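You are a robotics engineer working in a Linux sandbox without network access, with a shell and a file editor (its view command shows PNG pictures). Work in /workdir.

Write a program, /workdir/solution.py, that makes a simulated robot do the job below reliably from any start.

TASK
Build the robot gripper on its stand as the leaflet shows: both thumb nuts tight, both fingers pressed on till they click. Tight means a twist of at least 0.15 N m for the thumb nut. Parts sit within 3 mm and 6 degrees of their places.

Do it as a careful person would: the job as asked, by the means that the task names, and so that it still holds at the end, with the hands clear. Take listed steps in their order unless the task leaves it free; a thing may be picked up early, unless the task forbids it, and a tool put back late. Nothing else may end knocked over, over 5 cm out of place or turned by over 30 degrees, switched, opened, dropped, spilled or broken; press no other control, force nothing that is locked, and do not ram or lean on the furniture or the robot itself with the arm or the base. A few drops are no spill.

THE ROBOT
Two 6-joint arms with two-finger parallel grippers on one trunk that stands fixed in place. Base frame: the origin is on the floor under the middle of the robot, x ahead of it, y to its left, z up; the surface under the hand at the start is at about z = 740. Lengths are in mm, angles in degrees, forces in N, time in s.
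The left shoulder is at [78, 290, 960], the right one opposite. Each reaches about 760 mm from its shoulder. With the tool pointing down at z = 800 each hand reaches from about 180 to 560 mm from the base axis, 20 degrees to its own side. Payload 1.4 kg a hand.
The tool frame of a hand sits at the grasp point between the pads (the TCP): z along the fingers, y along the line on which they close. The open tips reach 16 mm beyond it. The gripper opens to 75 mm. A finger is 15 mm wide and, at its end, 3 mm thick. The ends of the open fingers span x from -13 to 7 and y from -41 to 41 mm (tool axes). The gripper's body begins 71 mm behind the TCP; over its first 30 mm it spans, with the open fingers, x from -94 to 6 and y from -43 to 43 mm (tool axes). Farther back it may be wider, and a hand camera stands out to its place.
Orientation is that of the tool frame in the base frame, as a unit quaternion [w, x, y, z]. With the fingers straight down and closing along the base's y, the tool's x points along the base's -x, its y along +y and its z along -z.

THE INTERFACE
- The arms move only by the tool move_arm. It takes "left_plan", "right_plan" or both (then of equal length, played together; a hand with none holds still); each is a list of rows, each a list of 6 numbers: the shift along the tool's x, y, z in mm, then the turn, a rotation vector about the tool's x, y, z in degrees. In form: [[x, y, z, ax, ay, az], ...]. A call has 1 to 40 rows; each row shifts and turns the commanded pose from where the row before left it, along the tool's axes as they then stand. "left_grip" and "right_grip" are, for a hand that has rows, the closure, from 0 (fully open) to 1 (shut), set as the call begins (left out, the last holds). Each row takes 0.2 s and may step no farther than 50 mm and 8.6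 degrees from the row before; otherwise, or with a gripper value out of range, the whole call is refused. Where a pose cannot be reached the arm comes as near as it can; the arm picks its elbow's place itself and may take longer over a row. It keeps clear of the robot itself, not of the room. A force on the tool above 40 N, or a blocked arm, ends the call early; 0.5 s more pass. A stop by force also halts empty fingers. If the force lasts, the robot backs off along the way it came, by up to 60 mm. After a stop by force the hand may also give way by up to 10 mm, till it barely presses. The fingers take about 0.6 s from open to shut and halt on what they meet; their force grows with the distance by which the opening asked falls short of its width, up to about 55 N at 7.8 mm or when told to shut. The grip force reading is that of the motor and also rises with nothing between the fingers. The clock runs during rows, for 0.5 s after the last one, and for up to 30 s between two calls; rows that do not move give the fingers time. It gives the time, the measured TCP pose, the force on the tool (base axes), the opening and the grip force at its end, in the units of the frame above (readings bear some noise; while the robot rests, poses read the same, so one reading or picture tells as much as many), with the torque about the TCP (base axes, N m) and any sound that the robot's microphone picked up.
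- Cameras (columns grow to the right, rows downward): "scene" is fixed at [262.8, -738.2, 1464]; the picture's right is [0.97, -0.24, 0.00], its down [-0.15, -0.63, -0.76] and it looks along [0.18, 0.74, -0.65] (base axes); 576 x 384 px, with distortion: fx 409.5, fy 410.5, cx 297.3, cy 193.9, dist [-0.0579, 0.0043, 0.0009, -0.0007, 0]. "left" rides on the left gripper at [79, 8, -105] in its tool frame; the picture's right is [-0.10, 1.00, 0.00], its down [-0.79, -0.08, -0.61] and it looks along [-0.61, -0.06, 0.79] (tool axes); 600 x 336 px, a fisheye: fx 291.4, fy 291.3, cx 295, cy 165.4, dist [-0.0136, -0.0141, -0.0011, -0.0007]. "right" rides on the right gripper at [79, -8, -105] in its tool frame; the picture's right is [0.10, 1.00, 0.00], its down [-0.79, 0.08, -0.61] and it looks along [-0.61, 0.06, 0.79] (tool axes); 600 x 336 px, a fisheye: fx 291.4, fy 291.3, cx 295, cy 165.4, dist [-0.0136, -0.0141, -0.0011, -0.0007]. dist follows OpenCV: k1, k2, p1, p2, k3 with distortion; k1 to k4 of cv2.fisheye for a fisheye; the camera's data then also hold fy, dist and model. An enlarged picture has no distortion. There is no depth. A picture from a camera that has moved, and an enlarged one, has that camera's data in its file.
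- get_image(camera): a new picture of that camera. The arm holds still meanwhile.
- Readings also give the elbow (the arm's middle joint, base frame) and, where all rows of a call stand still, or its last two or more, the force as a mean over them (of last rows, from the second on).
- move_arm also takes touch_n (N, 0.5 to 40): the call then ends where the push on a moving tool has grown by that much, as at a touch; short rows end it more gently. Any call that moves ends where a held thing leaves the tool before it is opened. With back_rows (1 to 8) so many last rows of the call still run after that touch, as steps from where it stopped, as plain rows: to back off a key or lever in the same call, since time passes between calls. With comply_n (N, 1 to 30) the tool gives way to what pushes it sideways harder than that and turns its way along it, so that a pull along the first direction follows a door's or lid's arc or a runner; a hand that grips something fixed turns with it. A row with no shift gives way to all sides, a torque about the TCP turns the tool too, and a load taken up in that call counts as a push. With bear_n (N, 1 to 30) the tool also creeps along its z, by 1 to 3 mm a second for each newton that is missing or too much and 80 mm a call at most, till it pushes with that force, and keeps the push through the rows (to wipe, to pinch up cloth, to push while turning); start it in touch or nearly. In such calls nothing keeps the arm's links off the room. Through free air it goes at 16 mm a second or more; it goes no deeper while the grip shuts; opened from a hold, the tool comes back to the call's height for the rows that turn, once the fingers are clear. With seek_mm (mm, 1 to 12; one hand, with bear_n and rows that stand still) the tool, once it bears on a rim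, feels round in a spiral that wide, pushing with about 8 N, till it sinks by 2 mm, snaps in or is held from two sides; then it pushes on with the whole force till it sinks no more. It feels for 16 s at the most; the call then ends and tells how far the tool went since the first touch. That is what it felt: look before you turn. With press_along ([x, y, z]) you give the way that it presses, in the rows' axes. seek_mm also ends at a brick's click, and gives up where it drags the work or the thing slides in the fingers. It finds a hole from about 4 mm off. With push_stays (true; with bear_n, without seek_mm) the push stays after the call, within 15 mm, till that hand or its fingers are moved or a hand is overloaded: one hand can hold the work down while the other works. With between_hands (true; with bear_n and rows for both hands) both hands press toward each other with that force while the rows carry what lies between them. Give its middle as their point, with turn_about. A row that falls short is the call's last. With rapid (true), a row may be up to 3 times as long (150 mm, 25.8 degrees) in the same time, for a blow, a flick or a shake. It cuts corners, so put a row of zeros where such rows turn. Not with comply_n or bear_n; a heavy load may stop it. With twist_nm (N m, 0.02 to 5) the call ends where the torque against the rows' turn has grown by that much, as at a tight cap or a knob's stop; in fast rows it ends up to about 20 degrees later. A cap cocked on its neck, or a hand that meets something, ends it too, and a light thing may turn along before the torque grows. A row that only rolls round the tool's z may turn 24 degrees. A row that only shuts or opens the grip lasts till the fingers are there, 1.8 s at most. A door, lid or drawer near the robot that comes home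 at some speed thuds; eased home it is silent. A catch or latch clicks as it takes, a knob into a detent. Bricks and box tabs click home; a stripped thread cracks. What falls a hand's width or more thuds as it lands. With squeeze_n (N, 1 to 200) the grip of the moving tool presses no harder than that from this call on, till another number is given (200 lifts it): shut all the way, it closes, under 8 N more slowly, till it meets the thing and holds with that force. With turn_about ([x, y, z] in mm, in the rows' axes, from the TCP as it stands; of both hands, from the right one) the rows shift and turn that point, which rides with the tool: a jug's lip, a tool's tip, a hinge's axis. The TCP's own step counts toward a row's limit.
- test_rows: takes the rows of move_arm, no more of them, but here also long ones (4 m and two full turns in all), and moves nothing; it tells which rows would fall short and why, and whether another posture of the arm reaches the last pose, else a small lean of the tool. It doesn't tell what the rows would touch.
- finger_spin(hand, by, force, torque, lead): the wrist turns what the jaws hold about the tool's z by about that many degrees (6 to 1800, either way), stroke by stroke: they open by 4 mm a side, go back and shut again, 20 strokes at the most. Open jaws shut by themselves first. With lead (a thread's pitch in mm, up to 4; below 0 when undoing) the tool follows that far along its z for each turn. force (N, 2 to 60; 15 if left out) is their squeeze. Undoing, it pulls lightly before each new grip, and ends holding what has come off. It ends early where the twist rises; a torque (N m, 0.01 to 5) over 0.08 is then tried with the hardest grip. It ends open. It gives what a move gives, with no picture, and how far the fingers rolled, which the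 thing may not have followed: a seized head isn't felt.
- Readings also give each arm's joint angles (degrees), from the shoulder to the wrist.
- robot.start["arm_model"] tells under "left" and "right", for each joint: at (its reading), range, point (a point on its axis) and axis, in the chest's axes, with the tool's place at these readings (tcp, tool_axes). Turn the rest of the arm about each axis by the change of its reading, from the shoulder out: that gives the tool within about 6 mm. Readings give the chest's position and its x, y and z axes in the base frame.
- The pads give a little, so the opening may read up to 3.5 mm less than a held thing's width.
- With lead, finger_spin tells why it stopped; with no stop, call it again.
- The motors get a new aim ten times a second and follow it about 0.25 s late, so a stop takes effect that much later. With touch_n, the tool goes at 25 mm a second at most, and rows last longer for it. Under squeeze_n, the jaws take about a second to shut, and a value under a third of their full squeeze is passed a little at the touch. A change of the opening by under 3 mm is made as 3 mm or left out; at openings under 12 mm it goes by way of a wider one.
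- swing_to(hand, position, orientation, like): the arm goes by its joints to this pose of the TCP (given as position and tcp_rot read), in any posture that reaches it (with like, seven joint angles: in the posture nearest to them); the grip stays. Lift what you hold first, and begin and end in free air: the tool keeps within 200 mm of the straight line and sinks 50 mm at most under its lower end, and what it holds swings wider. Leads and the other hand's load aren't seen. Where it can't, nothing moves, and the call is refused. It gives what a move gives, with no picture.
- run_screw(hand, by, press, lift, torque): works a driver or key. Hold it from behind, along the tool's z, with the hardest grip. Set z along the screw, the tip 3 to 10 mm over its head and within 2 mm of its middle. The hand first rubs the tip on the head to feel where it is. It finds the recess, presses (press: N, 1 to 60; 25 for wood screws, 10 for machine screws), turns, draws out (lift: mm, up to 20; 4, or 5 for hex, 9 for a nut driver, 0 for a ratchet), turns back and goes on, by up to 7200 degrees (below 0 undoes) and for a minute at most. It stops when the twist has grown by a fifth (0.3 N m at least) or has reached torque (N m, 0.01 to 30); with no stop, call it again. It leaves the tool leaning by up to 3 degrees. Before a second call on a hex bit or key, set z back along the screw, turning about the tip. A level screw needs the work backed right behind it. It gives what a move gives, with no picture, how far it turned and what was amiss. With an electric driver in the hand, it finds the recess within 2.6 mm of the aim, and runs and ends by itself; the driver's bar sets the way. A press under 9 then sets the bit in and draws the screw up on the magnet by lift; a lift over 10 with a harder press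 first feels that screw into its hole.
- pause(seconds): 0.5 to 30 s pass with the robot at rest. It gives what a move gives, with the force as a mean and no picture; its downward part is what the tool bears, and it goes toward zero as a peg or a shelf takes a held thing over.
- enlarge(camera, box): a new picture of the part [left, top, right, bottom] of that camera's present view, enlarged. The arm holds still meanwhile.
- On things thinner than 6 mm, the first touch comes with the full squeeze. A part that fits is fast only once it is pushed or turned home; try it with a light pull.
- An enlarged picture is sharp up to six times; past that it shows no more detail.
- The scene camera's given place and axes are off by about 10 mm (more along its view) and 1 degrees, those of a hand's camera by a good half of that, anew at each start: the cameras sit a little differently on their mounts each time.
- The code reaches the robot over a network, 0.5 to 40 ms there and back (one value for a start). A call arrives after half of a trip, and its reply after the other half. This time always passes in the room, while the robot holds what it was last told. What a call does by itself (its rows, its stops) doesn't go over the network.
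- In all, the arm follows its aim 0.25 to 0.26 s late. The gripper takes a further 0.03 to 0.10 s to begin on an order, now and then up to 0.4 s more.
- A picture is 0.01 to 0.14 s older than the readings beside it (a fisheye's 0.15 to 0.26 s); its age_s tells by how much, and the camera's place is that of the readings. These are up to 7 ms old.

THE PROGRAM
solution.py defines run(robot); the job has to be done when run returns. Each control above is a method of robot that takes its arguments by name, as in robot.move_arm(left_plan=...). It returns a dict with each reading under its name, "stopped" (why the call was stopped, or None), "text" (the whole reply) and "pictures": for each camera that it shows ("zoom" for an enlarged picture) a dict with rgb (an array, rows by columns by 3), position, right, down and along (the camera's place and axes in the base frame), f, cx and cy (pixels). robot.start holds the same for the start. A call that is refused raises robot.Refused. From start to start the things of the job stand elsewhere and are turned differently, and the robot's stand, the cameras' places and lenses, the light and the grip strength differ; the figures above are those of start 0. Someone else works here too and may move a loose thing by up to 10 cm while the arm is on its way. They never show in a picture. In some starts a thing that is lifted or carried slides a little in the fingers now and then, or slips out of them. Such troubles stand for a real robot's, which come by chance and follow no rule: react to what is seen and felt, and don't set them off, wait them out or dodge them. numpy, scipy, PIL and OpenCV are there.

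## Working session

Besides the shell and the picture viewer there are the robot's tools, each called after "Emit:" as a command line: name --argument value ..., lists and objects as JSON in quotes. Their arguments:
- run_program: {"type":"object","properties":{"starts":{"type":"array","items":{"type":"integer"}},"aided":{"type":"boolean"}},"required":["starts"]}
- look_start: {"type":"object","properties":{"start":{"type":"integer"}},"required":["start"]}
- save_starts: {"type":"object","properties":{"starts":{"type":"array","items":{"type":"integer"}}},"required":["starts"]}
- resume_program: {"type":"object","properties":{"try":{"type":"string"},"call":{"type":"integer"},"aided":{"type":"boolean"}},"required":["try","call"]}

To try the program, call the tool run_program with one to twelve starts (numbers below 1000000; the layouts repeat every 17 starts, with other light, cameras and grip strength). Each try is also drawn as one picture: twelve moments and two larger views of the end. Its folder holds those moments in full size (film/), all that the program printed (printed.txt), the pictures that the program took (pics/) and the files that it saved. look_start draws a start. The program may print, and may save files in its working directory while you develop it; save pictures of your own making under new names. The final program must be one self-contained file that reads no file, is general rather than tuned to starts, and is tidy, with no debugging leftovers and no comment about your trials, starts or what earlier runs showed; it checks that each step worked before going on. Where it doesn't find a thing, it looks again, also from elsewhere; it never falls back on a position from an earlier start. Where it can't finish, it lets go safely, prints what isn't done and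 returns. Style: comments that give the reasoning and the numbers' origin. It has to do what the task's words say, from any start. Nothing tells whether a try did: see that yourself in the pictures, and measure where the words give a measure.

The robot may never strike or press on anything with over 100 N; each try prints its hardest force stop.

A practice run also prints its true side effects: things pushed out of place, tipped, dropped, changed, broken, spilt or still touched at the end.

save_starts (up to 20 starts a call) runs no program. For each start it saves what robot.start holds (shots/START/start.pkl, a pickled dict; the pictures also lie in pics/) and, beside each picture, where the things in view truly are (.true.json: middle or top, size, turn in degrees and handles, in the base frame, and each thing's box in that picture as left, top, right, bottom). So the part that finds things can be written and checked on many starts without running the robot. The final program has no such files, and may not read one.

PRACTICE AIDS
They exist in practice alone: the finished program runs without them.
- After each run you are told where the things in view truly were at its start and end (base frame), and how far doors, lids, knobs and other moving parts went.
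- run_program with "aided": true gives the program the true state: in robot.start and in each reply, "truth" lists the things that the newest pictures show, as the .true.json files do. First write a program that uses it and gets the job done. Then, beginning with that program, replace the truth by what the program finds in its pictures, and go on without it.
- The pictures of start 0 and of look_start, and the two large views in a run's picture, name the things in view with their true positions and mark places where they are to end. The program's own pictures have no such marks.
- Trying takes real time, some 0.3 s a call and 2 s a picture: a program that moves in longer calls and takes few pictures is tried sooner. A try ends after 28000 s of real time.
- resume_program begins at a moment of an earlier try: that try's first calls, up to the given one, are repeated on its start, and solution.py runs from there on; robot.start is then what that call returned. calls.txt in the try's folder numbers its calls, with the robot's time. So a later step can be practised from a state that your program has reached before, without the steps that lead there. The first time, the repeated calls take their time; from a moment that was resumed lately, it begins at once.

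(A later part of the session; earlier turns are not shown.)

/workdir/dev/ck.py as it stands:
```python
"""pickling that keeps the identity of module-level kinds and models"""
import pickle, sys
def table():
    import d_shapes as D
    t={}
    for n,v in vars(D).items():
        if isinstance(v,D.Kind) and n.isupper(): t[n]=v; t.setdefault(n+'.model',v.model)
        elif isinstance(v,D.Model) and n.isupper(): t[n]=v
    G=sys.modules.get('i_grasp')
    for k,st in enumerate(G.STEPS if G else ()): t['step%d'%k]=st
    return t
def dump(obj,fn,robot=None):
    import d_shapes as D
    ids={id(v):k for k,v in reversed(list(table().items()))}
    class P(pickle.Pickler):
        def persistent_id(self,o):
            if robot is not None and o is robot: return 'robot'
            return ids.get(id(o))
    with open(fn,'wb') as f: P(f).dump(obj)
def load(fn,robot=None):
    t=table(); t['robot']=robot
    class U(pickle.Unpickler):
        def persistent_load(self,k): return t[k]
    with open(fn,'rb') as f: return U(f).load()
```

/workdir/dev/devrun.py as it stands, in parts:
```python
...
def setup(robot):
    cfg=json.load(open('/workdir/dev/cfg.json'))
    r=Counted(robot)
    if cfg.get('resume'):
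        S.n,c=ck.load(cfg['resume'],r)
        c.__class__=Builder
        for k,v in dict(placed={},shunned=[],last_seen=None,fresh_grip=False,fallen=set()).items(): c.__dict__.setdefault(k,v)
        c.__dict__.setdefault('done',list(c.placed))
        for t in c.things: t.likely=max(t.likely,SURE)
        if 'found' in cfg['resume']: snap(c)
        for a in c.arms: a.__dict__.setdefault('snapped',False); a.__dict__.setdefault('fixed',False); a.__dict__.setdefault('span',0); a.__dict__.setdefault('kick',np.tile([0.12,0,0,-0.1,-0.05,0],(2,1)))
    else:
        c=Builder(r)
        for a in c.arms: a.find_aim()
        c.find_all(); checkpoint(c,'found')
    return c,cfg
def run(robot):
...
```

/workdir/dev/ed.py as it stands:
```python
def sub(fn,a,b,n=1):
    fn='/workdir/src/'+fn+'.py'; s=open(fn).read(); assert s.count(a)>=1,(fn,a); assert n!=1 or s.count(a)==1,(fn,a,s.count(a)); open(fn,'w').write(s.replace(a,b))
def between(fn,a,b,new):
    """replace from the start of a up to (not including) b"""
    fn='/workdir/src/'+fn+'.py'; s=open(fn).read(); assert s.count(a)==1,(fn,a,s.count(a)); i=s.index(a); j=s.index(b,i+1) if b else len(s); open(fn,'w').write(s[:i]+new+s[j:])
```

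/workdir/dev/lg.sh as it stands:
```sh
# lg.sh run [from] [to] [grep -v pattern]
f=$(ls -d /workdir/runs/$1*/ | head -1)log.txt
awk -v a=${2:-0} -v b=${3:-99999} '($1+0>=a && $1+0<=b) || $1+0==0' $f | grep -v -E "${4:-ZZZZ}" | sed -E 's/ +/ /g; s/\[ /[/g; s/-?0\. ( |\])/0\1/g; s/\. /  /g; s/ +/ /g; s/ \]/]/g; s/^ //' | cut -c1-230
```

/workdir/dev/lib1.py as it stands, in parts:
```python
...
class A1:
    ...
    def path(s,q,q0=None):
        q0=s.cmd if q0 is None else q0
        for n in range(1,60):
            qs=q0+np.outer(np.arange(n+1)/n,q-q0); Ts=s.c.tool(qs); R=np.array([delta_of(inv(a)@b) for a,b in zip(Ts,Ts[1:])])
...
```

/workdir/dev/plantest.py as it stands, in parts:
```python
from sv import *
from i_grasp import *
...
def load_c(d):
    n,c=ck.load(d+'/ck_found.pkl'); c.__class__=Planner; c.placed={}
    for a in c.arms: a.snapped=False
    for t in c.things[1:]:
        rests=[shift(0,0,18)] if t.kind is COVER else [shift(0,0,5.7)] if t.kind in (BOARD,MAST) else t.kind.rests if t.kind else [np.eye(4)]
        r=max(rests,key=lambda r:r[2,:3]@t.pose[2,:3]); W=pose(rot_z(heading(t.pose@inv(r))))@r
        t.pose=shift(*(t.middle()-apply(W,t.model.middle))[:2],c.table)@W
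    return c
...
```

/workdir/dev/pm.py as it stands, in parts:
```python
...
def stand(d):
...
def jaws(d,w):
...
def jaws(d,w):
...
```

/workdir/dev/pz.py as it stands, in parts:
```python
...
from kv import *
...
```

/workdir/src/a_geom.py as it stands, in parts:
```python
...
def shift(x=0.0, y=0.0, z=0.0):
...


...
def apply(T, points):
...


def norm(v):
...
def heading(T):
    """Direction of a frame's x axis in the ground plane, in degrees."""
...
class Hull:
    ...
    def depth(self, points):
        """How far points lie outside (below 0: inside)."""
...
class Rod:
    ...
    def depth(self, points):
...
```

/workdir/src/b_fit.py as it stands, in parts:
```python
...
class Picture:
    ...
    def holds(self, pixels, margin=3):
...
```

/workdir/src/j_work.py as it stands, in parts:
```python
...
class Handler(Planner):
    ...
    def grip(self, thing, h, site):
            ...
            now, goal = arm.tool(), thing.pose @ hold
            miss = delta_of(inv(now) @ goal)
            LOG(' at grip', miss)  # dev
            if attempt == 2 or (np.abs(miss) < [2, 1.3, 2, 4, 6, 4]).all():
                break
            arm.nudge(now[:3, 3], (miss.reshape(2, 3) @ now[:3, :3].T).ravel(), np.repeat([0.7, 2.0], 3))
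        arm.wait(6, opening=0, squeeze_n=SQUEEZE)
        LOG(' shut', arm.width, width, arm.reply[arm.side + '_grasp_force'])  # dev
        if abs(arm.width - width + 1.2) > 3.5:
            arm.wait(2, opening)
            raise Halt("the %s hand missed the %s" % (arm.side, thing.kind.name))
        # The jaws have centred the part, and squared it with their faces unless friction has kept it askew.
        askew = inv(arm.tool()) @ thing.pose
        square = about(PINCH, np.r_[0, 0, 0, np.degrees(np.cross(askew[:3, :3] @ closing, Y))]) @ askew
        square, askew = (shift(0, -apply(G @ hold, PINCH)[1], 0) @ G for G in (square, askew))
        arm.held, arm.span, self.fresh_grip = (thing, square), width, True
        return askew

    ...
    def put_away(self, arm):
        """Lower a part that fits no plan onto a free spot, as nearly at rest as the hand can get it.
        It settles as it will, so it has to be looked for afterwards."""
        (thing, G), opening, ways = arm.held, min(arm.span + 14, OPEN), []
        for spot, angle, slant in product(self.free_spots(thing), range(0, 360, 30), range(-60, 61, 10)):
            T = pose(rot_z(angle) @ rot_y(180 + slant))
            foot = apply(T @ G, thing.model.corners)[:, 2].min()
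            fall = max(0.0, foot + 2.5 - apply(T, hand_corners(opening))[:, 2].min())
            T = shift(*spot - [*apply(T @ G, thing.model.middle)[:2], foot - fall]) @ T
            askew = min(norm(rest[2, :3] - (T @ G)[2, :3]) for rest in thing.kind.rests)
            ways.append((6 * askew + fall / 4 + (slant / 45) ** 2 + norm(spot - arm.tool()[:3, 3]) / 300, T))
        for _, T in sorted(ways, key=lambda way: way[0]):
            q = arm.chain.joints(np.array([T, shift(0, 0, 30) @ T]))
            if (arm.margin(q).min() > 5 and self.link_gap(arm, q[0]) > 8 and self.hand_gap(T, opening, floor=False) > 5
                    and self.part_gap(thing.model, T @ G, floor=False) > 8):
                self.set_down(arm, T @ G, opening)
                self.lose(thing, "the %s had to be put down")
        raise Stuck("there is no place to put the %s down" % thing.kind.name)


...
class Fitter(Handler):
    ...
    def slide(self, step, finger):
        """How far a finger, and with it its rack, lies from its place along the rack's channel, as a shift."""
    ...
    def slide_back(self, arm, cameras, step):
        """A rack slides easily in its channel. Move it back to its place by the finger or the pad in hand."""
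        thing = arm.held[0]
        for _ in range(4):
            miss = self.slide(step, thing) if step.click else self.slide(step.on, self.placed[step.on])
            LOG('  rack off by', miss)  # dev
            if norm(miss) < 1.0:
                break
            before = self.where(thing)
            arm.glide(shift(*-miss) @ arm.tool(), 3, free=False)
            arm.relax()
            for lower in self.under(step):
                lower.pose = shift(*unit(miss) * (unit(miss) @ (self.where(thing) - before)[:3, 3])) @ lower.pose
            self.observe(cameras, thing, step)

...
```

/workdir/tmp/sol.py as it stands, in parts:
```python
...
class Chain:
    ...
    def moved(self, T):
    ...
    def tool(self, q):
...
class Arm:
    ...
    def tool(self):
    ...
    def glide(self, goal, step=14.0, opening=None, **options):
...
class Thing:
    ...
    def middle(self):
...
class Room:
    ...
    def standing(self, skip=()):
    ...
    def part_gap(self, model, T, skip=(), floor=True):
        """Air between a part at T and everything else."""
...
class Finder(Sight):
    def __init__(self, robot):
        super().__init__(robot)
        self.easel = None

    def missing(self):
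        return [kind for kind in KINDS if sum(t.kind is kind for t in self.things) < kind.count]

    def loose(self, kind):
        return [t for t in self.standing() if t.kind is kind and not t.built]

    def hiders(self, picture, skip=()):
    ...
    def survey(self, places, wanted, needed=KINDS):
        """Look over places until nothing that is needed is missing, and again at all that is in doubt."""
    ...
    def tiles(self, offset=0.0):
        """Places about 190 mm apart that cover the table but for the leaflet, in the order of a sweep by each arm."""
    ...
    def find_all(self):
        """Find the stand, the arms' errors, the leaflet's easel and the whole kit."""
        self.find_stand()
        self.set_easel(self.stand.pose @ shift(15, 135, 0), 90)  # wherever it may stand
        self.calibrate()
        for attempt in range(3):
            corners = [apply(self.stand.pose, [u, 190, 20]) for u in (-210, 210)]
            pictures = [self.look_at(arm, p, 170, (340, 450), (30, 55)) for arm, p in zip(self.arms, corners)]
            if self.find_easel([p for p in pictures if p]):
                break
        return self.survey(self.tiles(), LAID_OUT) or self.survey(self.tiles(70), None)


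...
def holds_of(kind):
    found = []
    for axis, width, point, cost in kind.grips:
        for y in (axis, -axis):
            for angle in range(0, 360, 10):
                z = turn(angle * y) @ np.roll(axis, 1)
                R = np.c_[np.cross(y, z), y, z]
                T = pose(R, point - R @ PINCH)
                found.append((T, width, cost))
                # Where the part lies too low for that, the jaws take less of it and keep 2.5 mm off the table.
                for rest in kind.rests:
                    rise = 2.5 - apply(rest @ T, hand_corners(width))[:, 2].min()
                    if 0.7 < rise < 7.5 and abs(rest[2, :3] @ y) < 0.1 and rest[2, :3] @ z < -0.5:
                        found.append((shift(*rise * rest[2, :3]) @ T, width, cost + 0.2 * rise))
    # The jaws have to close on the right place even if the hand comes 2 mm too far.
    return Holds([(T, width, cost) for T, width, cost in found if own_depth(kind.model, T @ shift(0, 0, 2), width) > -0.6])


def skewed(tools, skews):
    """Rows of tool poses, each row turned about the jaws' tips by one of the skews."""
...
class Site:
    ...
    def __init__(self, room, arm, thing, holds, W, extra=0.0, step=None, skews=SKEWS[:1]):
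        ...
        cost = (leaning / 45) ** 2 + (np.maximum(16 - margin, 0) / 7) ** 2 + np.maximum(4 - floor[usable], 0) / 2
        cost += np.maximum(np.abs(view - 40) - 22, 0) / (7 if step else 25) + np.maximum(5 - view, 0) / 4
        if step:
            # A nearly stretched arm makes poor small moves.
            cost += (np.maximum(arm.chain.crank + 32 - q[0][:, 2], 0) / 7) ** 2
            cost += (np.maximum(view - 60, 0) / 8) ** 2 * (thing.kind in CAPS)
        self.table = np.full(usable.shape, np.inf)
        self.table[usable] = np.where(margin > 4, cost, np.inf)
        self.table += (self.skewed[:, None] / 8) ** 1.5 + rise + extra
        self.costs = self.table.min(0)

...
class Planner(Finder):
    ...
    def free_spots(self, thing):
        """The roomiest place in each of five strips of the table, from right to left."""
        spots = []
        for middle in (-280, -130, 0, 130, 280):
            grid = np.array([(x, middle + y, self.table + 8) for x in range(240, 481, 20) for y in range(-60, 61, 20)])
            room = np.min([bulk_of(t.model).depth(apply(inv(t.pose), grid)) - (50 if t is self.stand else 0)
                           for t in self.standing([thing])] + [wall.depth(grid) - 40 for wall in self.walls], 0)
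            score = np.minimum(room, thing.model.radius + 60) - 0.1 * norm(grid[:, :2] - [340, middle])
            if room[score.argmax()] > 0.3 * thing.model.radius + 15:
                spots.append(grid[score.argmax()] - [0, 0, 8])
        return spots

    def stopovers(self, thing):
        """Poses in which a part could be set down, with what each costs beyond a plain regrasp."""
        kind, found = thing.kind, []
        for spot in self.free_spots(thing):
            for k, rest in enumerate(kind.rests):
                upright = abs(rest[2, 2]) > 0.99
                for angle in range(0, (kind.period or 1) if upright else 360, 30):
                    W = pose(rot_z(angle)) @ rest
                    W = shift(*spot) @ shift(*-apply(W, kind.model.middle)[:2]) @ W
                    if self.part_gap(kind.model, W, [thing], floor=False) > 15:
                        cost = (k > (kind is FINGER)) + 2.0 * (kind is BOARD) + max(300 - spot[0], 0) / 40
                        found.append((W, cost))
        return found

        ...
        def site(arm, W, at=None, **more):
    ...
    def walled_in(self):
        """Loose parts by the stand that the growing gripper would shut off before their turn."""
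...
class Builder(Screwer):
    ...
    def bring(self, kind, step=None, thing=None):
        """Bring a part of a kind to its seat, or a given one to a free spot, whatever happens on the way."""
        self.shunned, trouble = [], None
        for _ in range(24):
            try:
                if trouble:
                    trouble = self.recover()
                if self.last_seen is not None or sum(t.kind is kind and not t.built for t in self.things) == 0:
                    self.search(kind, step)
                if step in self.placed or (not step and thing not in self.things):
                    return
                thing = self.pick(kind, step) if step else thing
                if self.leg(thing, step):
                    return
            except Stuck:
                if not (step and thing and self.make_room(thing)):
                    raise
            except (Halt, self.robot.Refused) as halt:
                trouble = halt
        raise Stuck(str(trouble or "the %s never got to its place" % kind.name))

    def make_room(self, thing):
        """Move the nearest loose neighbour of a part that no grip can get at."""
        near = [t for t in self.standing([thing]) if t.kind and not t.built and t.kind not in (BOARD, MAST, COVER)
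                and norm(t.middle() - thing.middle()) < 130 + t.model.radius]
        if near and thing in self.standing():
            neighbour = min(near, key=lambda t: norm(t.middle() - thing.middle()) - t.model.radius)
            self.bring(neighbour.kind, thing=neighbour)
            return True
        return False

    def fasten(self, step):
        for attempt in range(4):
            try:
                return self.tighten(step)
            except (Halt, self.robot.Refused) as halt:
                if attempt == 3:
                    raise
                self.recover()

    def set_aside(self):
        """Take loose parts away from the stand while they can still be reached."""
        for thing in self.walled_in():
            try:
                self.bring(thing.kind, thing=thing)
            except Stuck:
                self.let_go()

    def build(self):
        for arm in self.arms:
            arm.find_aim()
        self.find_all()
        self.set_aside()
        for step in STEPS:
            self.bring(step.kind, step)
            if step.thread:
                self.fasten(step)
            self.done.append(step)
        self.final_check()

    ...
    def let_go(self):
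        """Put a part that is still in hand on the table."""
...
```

```bash
cd /workdir/dev; python - <<'E'
from ed import *
# A: the table's near edge
sub('h_find','''        self.easel = None

''','''        self.easel = None
        self.front = 0.0  # up to this y in the stand's frame there is surely table

    def inland(self, points):
        """How far points lie behind the table's near edge, at the least."""
        return apply(inv(self.stand.pose), points)[:, 1] - self.front

''')
sub('h_find','''        return self.survey(self.tiles(), LAID_OUT) or self.survey(self.tiles(70), None)''','''        if not self.survey(self.tiles(), LAID_OUT):
            self.survey(self.tiles(70), None)
        # The table's edge runs along the stand, and the whole kit is laid out behind it.
        self.front += min(self.inland(apply(t.pose, t.model.corners)).min() for t in self.things)''')
sub('i_grasp','''                           for t in self.standing([thing])] + [wall.depth(grid) - 40 for wall in self.walls], 0)''','''                           for t in self.standing([thing])]
                          + [wall.depth(grid) - 40 for wall in self.walls] + [self.inland(grid) + 20], 0)''')
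sub('i_grasp','''                    if self.part_gap(kind.model, W, [thing], floor=False) > 15:''','''                    if self.inland(apply(W, kind.model.corners)).min() > 0 and self.part_gap(kind.model, W, [thing], floor=False) > 15:''')
sub('j_work','''            ways.append((6 * askew + fall / 4 + (slant / 45) ** 2 + norm(spot - arm.tool()[:3, 3]) / 300, T))
''','''            if self.inland(apply(T @ G, thing.model.corners)).min() > 10:
                ways.append((6 * askew + fall / 4 + (slant / 45) ** 2 + norm(spot - arm.tool()[:3, 3]) / 300, T))
''')
# B: each neighbour is moved once
sub('l_main','''        self.shunned, trouble = [], None
''','''        self.shunned, trouble, moved = [], None, []
''')
sub('l_main','self.make_room(thing)):','self.make_room(thing, moved)):')
between('l_main','    def make_room(self, thing):','    def fasten','''    def make_room(self, thing, moved):
        """Move the nearest loose neighbour of a part that no grip can get at, of those not moved before."""
        near = [t for t in self.standing([thing] + moved) if t.kind and not t.built and t.kind not in (BOARD, MAST, COVER)
                and norm(t.middle() - thing.middle()) < 130 + t.model.radius]
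        if near and thing in self.standing():
            moved.append(min(near, key=lambda t: norm(t.middle() - thing.middle()) - t.model.radius))
            self.move_aside(moved[-1])
            return True
        return False

    def move_aside(self, thing):
        try:
            self.bring(thing.kind, thing=thing)
        except Stuck:
            self.let_go()

''')
between('l_main','    def set_aside(self):','    def build(self):','''    def set_aside(self):
        """Take loose parts away from the stand while they can still be reached."""
        for thing in self.walled_in():
            self.move_aside(thing)

''')
# C: skewed grips
sub('i_grasp','if 0.7 < rise < 7.5 and','if 0.7 < rise < 9 and')
sub('i_grasp','''        self.table += (self.skewed[:, None] / 8) ** 1.5 + rise + extra
''','''        # The wider a part is, the likelier friction keeps it askew in the jaws.
        self.table += (self.skewed[:, None] / 8) ** 1.5 * np.maximum(holds.widths / 18, 1) + rise + extra
''')
sub('j_work','''        if abs(arm.width - width + 1.2) > 3.5:
''','''        if not width - 4.7 < arm.width < width + 2.3 + site.skewed[site.checked[h][0]] / 4:
''')
# H
sub('j_work','''        for _ in range(4):
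            miss = self.slide(step, thing)''','''        for excess in (1.1, 1.4, 1.8, 2.2):  # the play between the parts takes up some of each move
            miss = self.slide(step, thing)''')
sub('j_work','arm.glide(shift(*-miss) @ arm.tool(), 3, free=False)','arm.glide(shift(*-miss * min(excess, 1 + 2 / norm(miss))) @ arm.tool(), 3, free=False)')
E
sed -i "s/fallen=set()).items()/fallen=set(),front=-230.).items()/" devrun.py
sed -i "s/c.placed={}$/c.placed={}; c.shunned=[]; c.fresh_grip=False; c.front=0./; s/^    return c$/    c.front=min(c.inland(apply(t.pose, t.model.corners)).min() for t in c.things)\n    return c/" plantest.py
cd ..; sh dev/lg.sh 044_start117 600 712 'nudge|blob|review|guesses|resought|stroke|locate|at grip' | cut -c1-170 | awk '/gate/{g=$0;next} {if(g&&/dip/)print g; g=""; print}' | head -70
```

```text
602 823.4 shut 20.60 22.00 31.30
604 825.1 in hand 0.34 [-0.05 0.18 0.7 0.2 1.03 -0.03] 20.60
604 825.1 plan thumb nut@[470, -384, 749]/0.95 0.23 [[r seat 22 1 0.23]]
605 828.4 watcher True 2827 200 245.98 0.15 0.65
607 834.9 watcher True 2839 200 249.21 0.23 0.61
609 835.7 in hand 0.36 [0.16 -0.02 -0.05 0.36 -1.07 -0.01] 20.60
610 835.7 observe [thum:128/0.54 stand:85/0.44 cove:230/0.80] [-0.6 0 1.1 -0 0.5 0]
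614 838.2 observe [thum:139/0.52 stand:66/0.49 cove:242/0.78 thum:101/0.38 stand:61/0.27 shel:38/0.73 deck:112/0.86 cove:275/0.60] [-0.4 -0 0.6 -0.4 -0.8 0]
620 843.3 observe [thum:136/0.49 stand:47/0.61 deck:54/0.89 cove:237/0.80 thum:100/0.43 stand:65/0.27 shel:40/0.80 deck:54/0.78 cove:282/0.61] [0.2 0.1 -0.3 -0.1 -0.3 0]
620 843.3 gate [-0.49 -0.26 0.19 -0.49 -0.21 0]
621 845.0 dip to 1.50 [-1.25 0.33 4.61 -0.79 0.71 0] [-6.2 -2.2 2.1]
622 846.1 sink to -2.00 [-1.02 0.55 5.17 0.42 -0.19 0] [9.1 3.4 3.1]
624 846.1 observe [thum:144/0.43 stand:47/0.67 cove:236/0.78 thum:95/0.36 stand:34/0.32 shel:46/0.73 deck:59/0.79 cove:292/0.62 pini:30/0.33] [-0.2 0 0.3 0.3 -0.1 0]
624 846.1 down [-0.76 -0.2 5.34 0.3 0.12 0]
627 848.0 observe [thum:138/0.53 stand:61/0.64 cove:241/0.78 thum:100/0.57 stand:65/0.17 shel:37/0.84 deck:51/0.44 cove:271/0.71] [0.3 0.1 -0.4 -0.1 0.7 0]
633 852.9 observe [thum:139/0.49 stand:53/0.62 cove:242/0.78 thum:93/0.66 stand:66/0.29 shel:39/0.81 deck:54/0.45 cove:283/0.69] [0 0.1 0 0.1 0 0]
633 852.9 gate [0.28 -0.6 0 0.93 -0.16 0]
634 854.5 dip to 1.50 [0.55 -0.82 5.38 0.78 0.51 0] [-2.9 -1.3 3.9]
635 855.6 sink to -2.00 [0.96 -0.88 6.04 0.28 -0.55 0] [10 3.2 2.8]
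637 855.6 observe [thum:146/0.43 stand:53/0.66 deck:55/0.88 cove:241/0.73 thum:99/0.59 stand:36/0.41 shel:44/0.79 deck:60/0.50 cove:294/0.67 pini:27/0.07] [0.4 -0.1 -0.6 
637 855.6 down [0.38 -0.29 5.76 0.42 -0.74 0]
640 857.2 observe [thum:137/0.47 stand:56/0.66 cove:241/0.79 thum:97/0.63 stand:63/0.24 shel:37/0.80 deck:49/0.52 cove:277/0.72] [-0.3 -0 0.5 0.2 -0.1 0]
640 857.2 gate [0.01 -0.26 0 0.29 -0.76 0]
641 858.8 dip to 1.50 [-0.02 -0.47 4.97 -0.2 0.05 0] [-6.8 -3.5 0.4]
642 859.9 sink to -2.00 [0.39 -0.25 5.75 0.05 -0.71 0] [9.8 3.1 3.6]
644 859.9 observe [thum:145/0.46 stand:51/0.65 cove:246/0.77 thum:94/0.60 stand:35/0.50 shel:44/0.79 deck:60/0.50 cove:291/0.69 pini:28/0.09] [0 0 -0 -0.3 -0.1 0]
644 859.9 down [0.35 -0.46 5.76 -0.04 -0.97 0]
647 868.6 watcher True 2878 200 374.52 0.07 0.67
651 870.5 observe [thum:142/0.46 stand:48/0.60 cove:234/0.76 thum:77/0.59 stand:42/0.49 deck:98/0.41 thum:118/0.19 cove:266/0.70 pini:46/0.60] [0.4 -0.2 -0.6 0 -0.1 0]
657 875.4 observe [thum:142/0.54 stand:55/0.44 cove:237/0.78 thum:73/0.61 stand:42/0.52 deck:116/0.37 thum:122/0.16 cove:273/0.72 pini:46/0.59] [-0.1 0 0.1 -0.2 0.1 0]
657 875.4 gate [0.4 -0.57 0.38 -0.65 -0.05 0]
658 877.0 dip to 1.50 [0.07 0.17 5.64 -0.81 0.73 0] [-2.3 -1 3.2]
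659 878.2 sink to -2.00 [0.53 -0.1 6.36 0.24 -0.53 0] [9.3 3.2 3.3]
661 878.2 observe [thum:147/0.45 stand:45/0.58 cove:244/0.77 thum:75/0.55 shel:27/0.55 deck:141/0.31 thum:124/0.14 cove:277/0.71 pini:46/0.58] [0.1 -0 -0.1 -0.1 -0.1 0]
661 878.2 down [0.39 -0.43 6.44 0.11 -0.62 0]
664 879.7 observe [thum:141/0.44 stand:68/0.44 cove:235/0.77 thum:76/0.62 stand:42/0.45 deck:119/0.35 thum:116/0.19 cove:270/0.73 pini:46/0.62] [0.2 -0 -0.3 -0 0.1 0]
668 882.4 observe [thum:146/0.49 stand:48/0.58 cove:242/0.79 thum:74/0.56 stand:43/0.43 deck:118/0.36 thum:117/0.16 cove:270/0.75 pini:46/0.66] [-0.1 0.1 0.1 -0 -0.1 0]
668 882.4 gate [-0.19 0.24 0.04 0.49 -0.36 0]
669 883.9 dip to 1.50 [-0.11 0.48 5.83 0.24 0.29 0] [-4.2 0.1 1.9]
670 885.1 sink to -2.00 [-0.09 0.83 6.7 0.46 -0.53 0] [10.4 3.4 3]
672 885.1 observe [thum:146/0.42 stand:40/0.65 cove:237/0.78 thum:77/0.57 deck:137/0.34 thum:123/0.13 cove:280/0.73 pini:45/0.65] [-0 0.1 0.1 -0.4 0 0]
672 885.1 down [-0.13 0.55 6.51 0.47 -0.83 0]
675 886.6 observe [thum:143/0.49 stand:66/0.45 cove:243/0.78 thum:74/0.61 stand:40/0.37 deck:128/0.34 thum:119/0.17 cove:276/0.75 pini:46/0.68] [-0 -0.2 0 0.1 0 0]
679 889.2 observe [thum:139/0.46 stand:51/0.52 cove:234/0.78 thum:75/0.64 stand:42/0.36 deck:120/0.34 thum:119/0.16 cove:271/0.76 pini:46/0.64] [-0.1 0 0.1 -0.1 -0.1 0]
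684 892.9 observe [thum:139/0.48 stand:48/0.58 deck:33/1.00 cove:239/0.78 thum:74/0.61 stand:43/0.45 deck:119/0.36 thum:120/0.15 cove:273/0.76 pini:48/0.68] [0.1 -0 -0.2 
686 895.5 gate [0.4 -0.23 0 0.19 -0.67 0]
687 896.8 dip to 1.50 [0.14 -0.05 5.81 0.01 0.06 0] [-0.7 -0.7 3.6]
688 898.0 sink to -2.00 [0.51 -0.37 6.82 0.2 -0.8 0] [9.9 2.2 3]
690 898.0 observe [thum:145/0.44 stand:39/0.57 cove:243/0.79 thum:73/0.58 stand:33/0.37 shel:26/0.52 deck:141/0.34 thum:124/0.12 cove:283/0.74 pini:45/0.69] [0 0 0 -0.1 0
690 898.0 down [0.04 -0.69 6.54 0.21 -0.88 0]
693 899.5 observe [thum:139/0.48 stand:48/0.53 cove:247/0.78 thum:73/0.62 stand:42/0.38 deck:132/0.35 thum:119/0.16 cove:279/0.75 pini:45/0.67] [0 -0.1 -0.1 0 -0 0]
696 900.9 observe [thum:143/0.48 stand:43/0.54 cove:236/0.78 thum:74/0.64 stand:42/0.30 deck:132/0.35 thum:118/0.15 cove:278/0.76 pini:45/0.72] [-0 -0 0 0.1 0 0]
698 903.6 gate [-0.3 0.34 0 0.42 -0.67 0]
699 905.0 dip to 1.50 [-0.39 0.67 6.29 0.31 -0.26 0] [-1 -1.2 1.9]
700 906.2 sink to -2.00 [0.1 -0.35 5.95 0.33 -0.23 0] [2 0.5 6.1]
702 906.2 observe [thum:150/0.43 stand:38/0.57 deck:52/0.94 cove:237/0.79 thum:69/0.61 shel:26/0.52 deck:141/0.32 thum:126/0.13 cove:283/0.75 pini:45/0.67] [0.1 0.1 -0.2 
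702 906.2 down [-0.62 0.25 6.48 0.45 -0.29 0]
704 909.2 HALT the thumb nut won't go in
705 910.9 plan thumb nut@[515, -106, 866]/0.95 9.28 [[r seat 22 0 9.28]]
706 912.6 watcher True 2841 200 373.33 0.03 0.67
709 914.5 in hand 0.31 [-0.62 0.18 0.85 -0.62 1.59 0.03] 20.50
710 914.5 observe [thum:131/0.62 stand:106/0.33 cove:251/0.80] [-0 -0.1 0.1 0.1 -0.9 0]
File "/workdir/dev/devrun.py", line 33, in run
c.bring(step.kind,step)
~~~~~~~^^^^^^^^^^^^^^^^
File "/workdir/src/l_main.py", line 89, in bring
self.search(kind, step)
~~~~~~~~~~~^^^^^^^^^^^^
File "/workdir/src/l_main.py", line 24, in search
raise Stuck("the %s is nowhere to be seen" % kind.name)
```

```bash
cd /workdir; sh dev/lg.sh 044_start117 710 730 'nudge|blob|review|guesses|resought|stroke|locate|at grip' | cut -c1-150 | head -14; python dev/pz.py 117:620 117:620.1 117:624 117:624.1 117:657.1 117:661.1 117:702 117:702.1 cols=4 size=400 ov=1; ls runs/044_start117/k | awk -F_ '$1>=620 && $1<=624'
```

```text
710 914.5 observe [thum:131/0.62 stand:106/0.33 cove:251/0.80] [-0 -0.1 0.1 0.1 -0.9 0]
710 914.5 gate [-5.14 -3.16 7.11 0.89 -0.14 0]
712 916.8 gate [1.39 -1.22 3.12 -0.29 0.01 0]
714 916.8 observe [thum:133/0.56 stand:74/0.26 deck:26/1.00 cove:239/0.77 thum:75/0.67 stand:44/0.46 deck:117/0.36 thum:102/0.21 cove:207/0.74 pini:43
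714 916.8 gate [1.45 -1.35 1.91 -0.89 0.37 0]
715 918.4 gate [-0.14 1.15 0.84 -0.27 0.79 0]
716 919.5 gate [1.41 -0.62 0.24 -0.64 0.64 0]
717 920.6 gate [-0.17 0.34 0.18 -0.57 0.67 0]
717 920.6 gate [-0.17 0.34 0.18 -0.57 0.67 0]
719 920.6 observe [thum:144/0.49 stand:42/0.39 cove:205/0.82 thum:75/0.60 stand:44/0.48 deck:123/0.36 thum:119/0.17 cove:275/0.72 pini:46/0.58] [-0.2 
719 920.6 gate [-0.26 -0.63 1.81 -0.66 0.79 0]
720 922.3 dip to 1.50 [-2.25 -2.31 0.15 -1.39 2.46 0] [-10.8 -4.1 -1.2]
721 923.2 sink to -2.00 [-0.61 -2.58 0.75 -0.26 0.04 0] [9.1 4.4 1.2]
723 923.2 observe [thum:146/0.48 stand:37/0.68 deck:57/0.69 cove:241/0.72 thum:69/0.46 shel:27/0.45 deck:150/0.31 thum:127/0.17 cove:280/0.72 pini:45/
0620_174_observe_thumb_nut.pkl
0620_175_observe_thumb_nut.pkl
0624_176_observe_thumb_nut.pkl
0624_177_observe_thumb_nut.pkl
```

View /workdir/tmp/m.png

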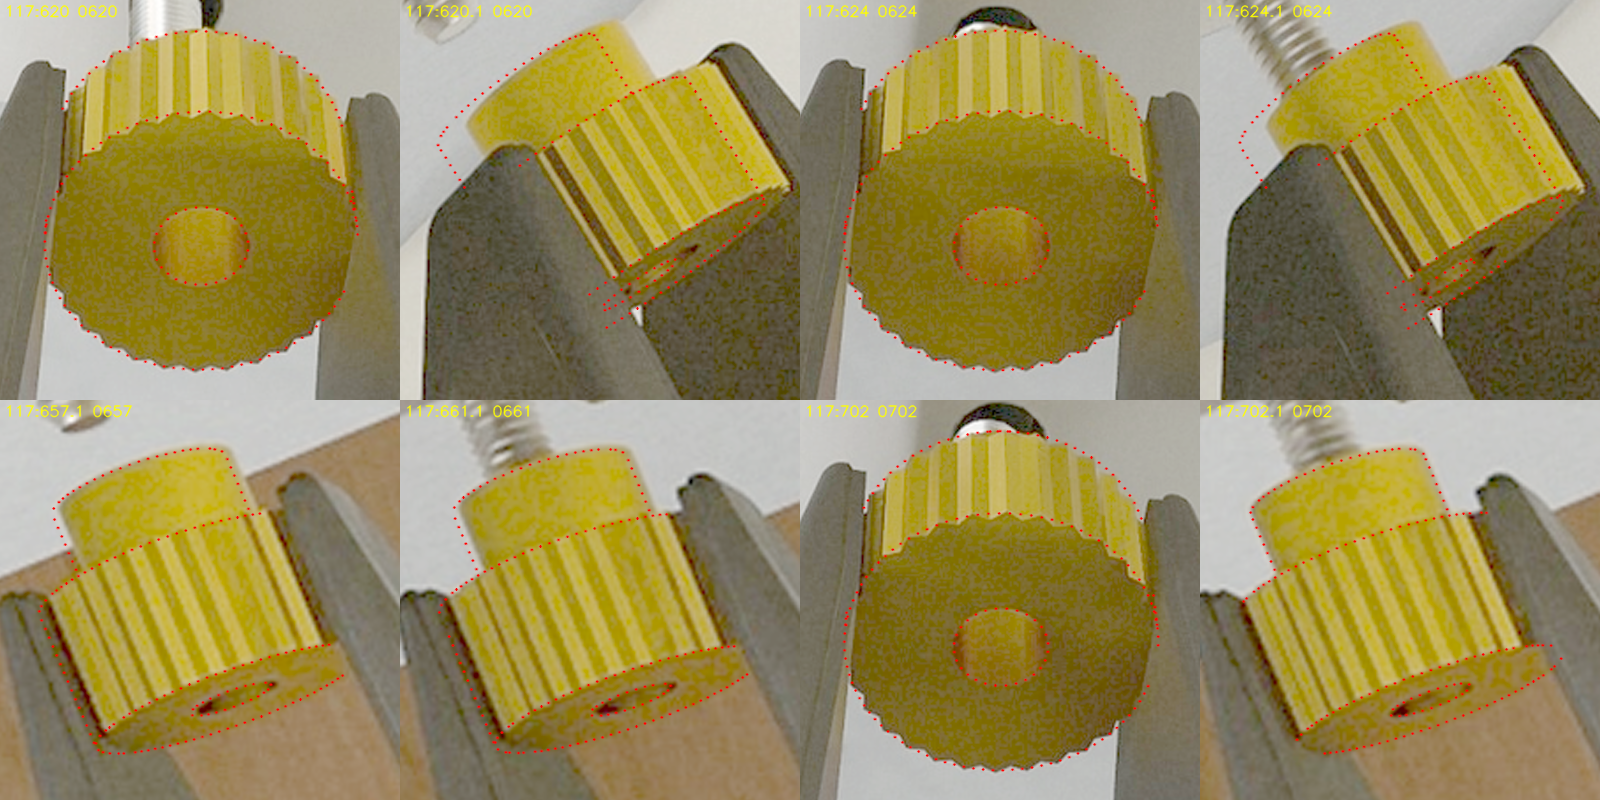

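```bash
cd /workdir; python dev/kv.py 044_start117 620 657 cols=2 size=760
```

```text
4
```

View /workdir/tmp/m.png

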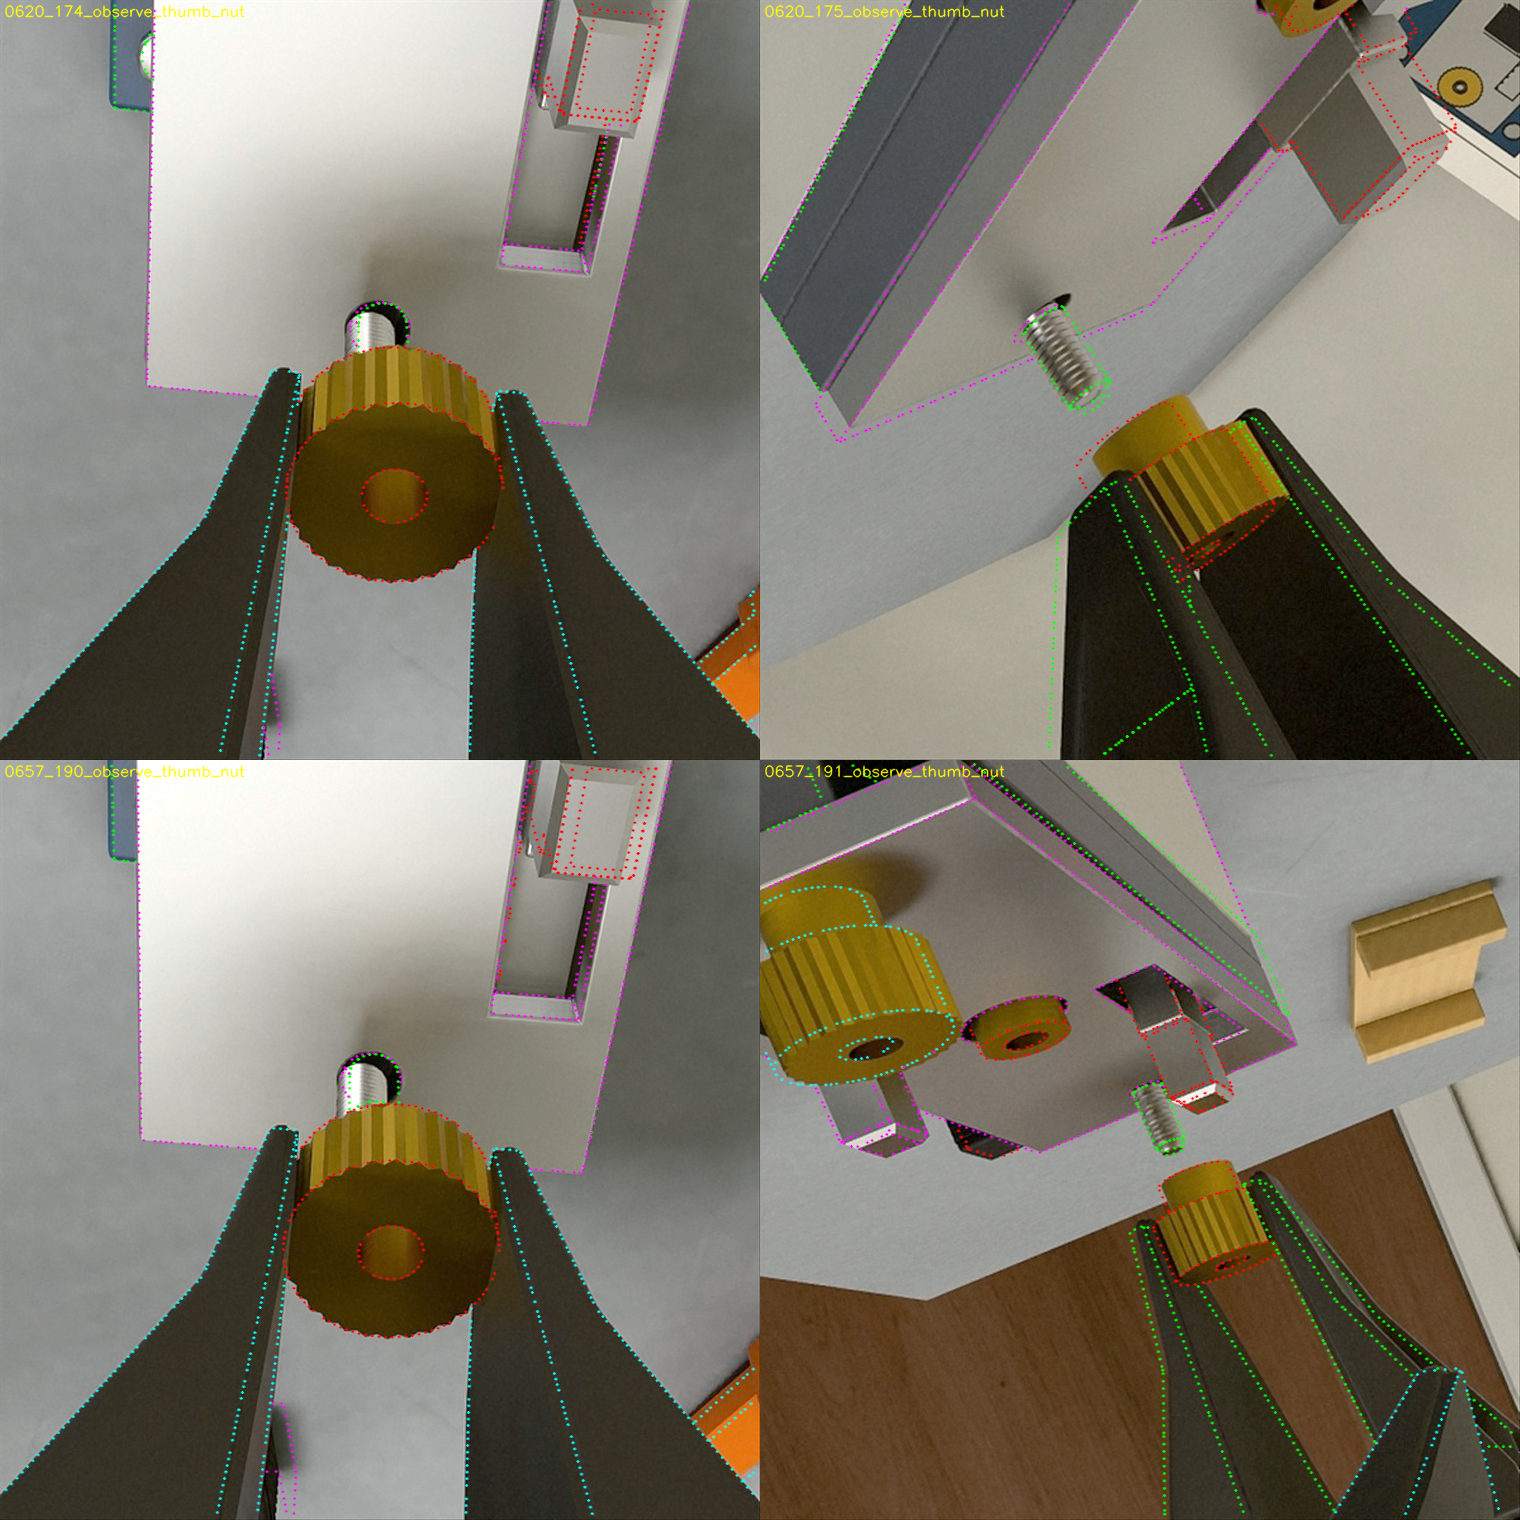

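```bash
cd /workdir; cat dev/tries.py | head -30; python dev/tries.py 042 044 2>&1 | cut -c1-250 | head -30; grep -h "SEATED \(cover\|deck\|shell\)" runs/04[24]*/log.txt | sed -E 's/ +/ /g' | awk '{print $4,$5,$6,$7,$8,$9,$10,$11,$12}' | sort | head -40
```

```text
import sys,glob,re,numpy as np
np.set_printoptions(precision=1,suppress=True,linewidth=200)
num=lambda s:np.array([float(x) for x in re.findall(r'-?\d+\.?\d*(?:e-?\d+)?',s)])
want=sys.argv[2:]
for f in sorted(glob.glob('/workdir/runs/%s*/log.txt'%sys.argv[1])):
    kind=gate=dip=None; out={}
    for l in open(f):
        m=re.match(r'\s*(\d+)\s+[\d.]+\s+(.*)',l)
        if not m: continue
        n,t=m.groups()
        if t.startswith('plan'): kind=t[5:].split('@')[0]; lean=t
        elif t.startswith('gate'): gate=num(t); dip=None
        elif t.startswith('dip to') and dip is None: dip=num(t)
        elif t.startswith('down'):
            d=num(t); out.setdefault(kind,[]).append(d[2])
            if kind in want: print(f.split('/')[3],n,kind,'gate',gate,'dip',dip[1:4],'down',d,re.findall(r'seat \d+ \d+',lean))
    if not want: print(f.split('/')[3],' | '.join('%s %s'%(k[:10],' '.join('%.0f'%x for x in v)) for k,v in out.items()))
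cover [ 0.41 -0.06 0.24 0.19 -0.21 0.47] 0.80
cover [ 0.62 -0.02 1.01 0.5 -0.06 -0.08] 0.84
cover [ 1.07 -0.19 0.46 -0.07 0.32 0.1 ]
cover [-0.03 -0.82 0.51 -0.1 0.39 -0.2 ] 0.80
cover [-0.07 -0.37 -0.64 -0.42 0.02 -0.1 ] 0.80
cover [-0.1 0.31 0.12 -0.14 -0.79 0.28] 0.85 
deck [ 0.06 -0.98 0.28 -0.06 -0.48 -0.06] 0.83
deck [ 0.07 0.18 -0.06 0.14 0.04 0.13] 0.77
deck [ 0.69 -0.4 0.39 0.09 -0.24 0.33] 0.74
deck [ 0.85 -0.16 -0.19 0.05 0.02 0.23] 0.73
deck [-0.06 -0.74 0.23 0.21 -0.22 0.21] 0.69 
deck [-0.37 -0.2 0.1 0.12 0.2 0.07] 0.65 
deck [-0.64 0.7 0.59 0.11 0.17 0.13] 0.76 
deck [-0.85 0.48 0.13 -0. -0.13 0.17] 0.59 
shell [ 0.1 0.07 -0.06 0.05 0.17 0.13] 0.76
shell [ 0.18 -0.45 0.31 0. 0.52 0.01] 0.73
shell [ 0.21 -0.46 -0.04 -0.05 -0.07 0.23] 0.81
shell [ 0.23 -0.25 0.23 0.03 -0.13 -0.1 ]
shell [ 0.4 -0.42 -0.11 0.06 0.27 0.04] 0.74
shell [-0.02 -0.54 0.3 0.1 -0.63 0.09] 0.78 
shell [-0.94 -0.44 0.98 0.03 1.61 0.3 ] 0.56
shell [-1.06 -0.04 1.26 -0.18 2.58 -0. ] 0.60
shell [-1.51 0.52 0.01 0.11 2.44 0.27] 0.72 
shell [-2.06 -0.76 1.15 -0.04 2.57 0.02] 0.56 
```

```bash
cd /workdir; ls runs/042_start103/film | tail -4; python - <<'E'
import cv2,glob,numpy as np
ims=[cv2.imread(sorted(glob.glob('runs/%s/film/*'%r))[-1]) for r in ('042_start103','042_start110')]
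print([i.shape for i in ims]); cv2.imwrite('tmp/m.png',np.hstack([cv2.resize(i,None,fx=.8,fy=.8) for i in ims]))
E
grep -h "SEATED \(mast\|camera\)" runs/042*/log.txt; ls tmp/*leaf* dev/*leaf* 2>/dev/null
```

```text
08_812s.png
09_954s.png
10_1120s.png
11_1243s.png
[(400, 640, 3), (400, 640, 3)]
 841 1192.0 SEATED mast [-0.01  0.27 -0.87 -0.    0.86  0.23] 0.70
 866 1221.0 SEATED camera [ 0.68 -0.24 -0.23 -0.18 -0.43  0.07] 0.63
 881 1201.0 SEATED mast [ 0.62 -0.22 -0.26  0.09 -0.31  1.32] 0.66
 906 1229.8 SEATED camera [-0.72  0.52 -0.36 -0.26 -0.14 -0.27] 0.60
```

```bash
cd /workdir; python dev/tries.py 04; python - <<'E'
import sys; sys.path[:0]=['src','dev']
from l_main import *
import ck
for r in (103,110):
    n,c=ck.load('runs/042_start%d/ck_17.pkl'%r)
    print(r,[(s.kind.name[:5],round(heading(inv(c.stand.pose)@t.pose))) for s,t in c.placed.items()])
E
ls tmp | head -80 | tr '\n' ' '; ls start0/pics
```

```text
040_start25 finger 2 1 | finger pad 5 22 2 | mast 1 | camera 5 5
041_start25 finger 1 1 | finger pad 22 22 22 22 22 22 1
042_start103 motor -1 | capacitor -0 | driver boa -0 | shell 0 | deck 0 | pinion 0 | rack 0 0 | cover 18 | thumb nut 0 0 | finger 1 1 | finger pad 21 21 18 2 | mast -1 | camera 2
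042_start106 motor 9 1 | capacitor -1 | driver boa 7 -0 | shell 1 | deck 1 | pinion 0 | rack -1 0 0 -0 | cover 18 | thumb nut 0 0 | finger 1 1 | finger pad 21 21 20 10
042_start107 motor 4 | capacitor 3 | driver boa -0 | shell 0 | deck 0 | pinion 0 | rack 0 0
042_start110 motor -1 | capacitor 1 | driver boa 0 | shell -0 | deck 1 | pinion 0 | rack 0 0 | cover 6 | thumb nut 7 1 6 -0 | finger 1 1 | finger pad 12 7 | mast 2 | camera 2
043_start110 
044_start102 motor 9 9 9 1 | capacitor -0 | driver boa 11 -0 | shell 1 | deck 1 | pinion 10 0 | rack 0 0
044_start109 motor -1 | capacitor 1 | driver boa 0 | shell 0
044_start113 motor -0 | capacitor 4 4 4 4 -2 | driver boa -0 | shell 0 | deck 1 | pinion -0 | rack 0 0 | cover 18 | thumb nut 0 0 | finger 1 -1 | finger pad 22 22 23 23 23 23 26
044_start115 motor -1 | capacitor 0 | driver boa -1 | shell 20 20 19 2 0 | deck -0 | pinion 0 | rack 0 0 | cover 1 | thumb nut 0 0 | finger 1 1 | finger pad 22 23 21 1 21 21 21 22 22 23 21 -71
044_start117 motor -0 | capacitor 0 | driver boa -1 | shell 1 | deck 1 | pinion 0 | rack 0 0 | cover 2 | thumb nut 0 5 6 6 6 7 7 6 0 | finger 1
103 [('motor', -2), ('capac', -122), ('drive', 0), ('shell', 0), ('deck', 0), ('pinio', -136), ('rack', 2), ('rack', 180), ('cover', 0), ('thumb', 0), ('thumb', 0), ('finge', 1), ('finge', 180), ('finge', -180), ('finge', -179), ('mast', 0), ('camer', -180)]
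110 [('motor', -1), ('capac', 72), ('drive', 0), ('shell', -180), ('deck', 0), ('pinio', -135), ('rack', 0), ('rack', -179), ('cover', 180), ('thumb', 0), ('thumb', 0), ('finge', 0), ('finge', 180), ('finge', 179), ('finge', 178), ('mast', 2), ('camer', 1)]
a.py a.txt b.txt ba.py cal10.pkl cal27.pkl calb10.pkl calb27.pkl d.py f1.py f2.py f3.py f4.py f5.py f6.py g.py g1.py g2.py g3.py g4.py g5.py guard.pkl h1.py h2.py h3.py h4.py h5.py l.txt l1.png l2.png lay.py left.png m.png m1.png m2.png nud.npy obs.pkl p.txt p1.txt p2.txt reach.py right.png scene.png sol.py src_0940 src_1030 standT.pkl stub.py t.py top.py v1.py w.py w1.txt w2.txt 000_left.json
000_left.png
000_right.json
000_right.png
000_scene.json
000_scene.png
```

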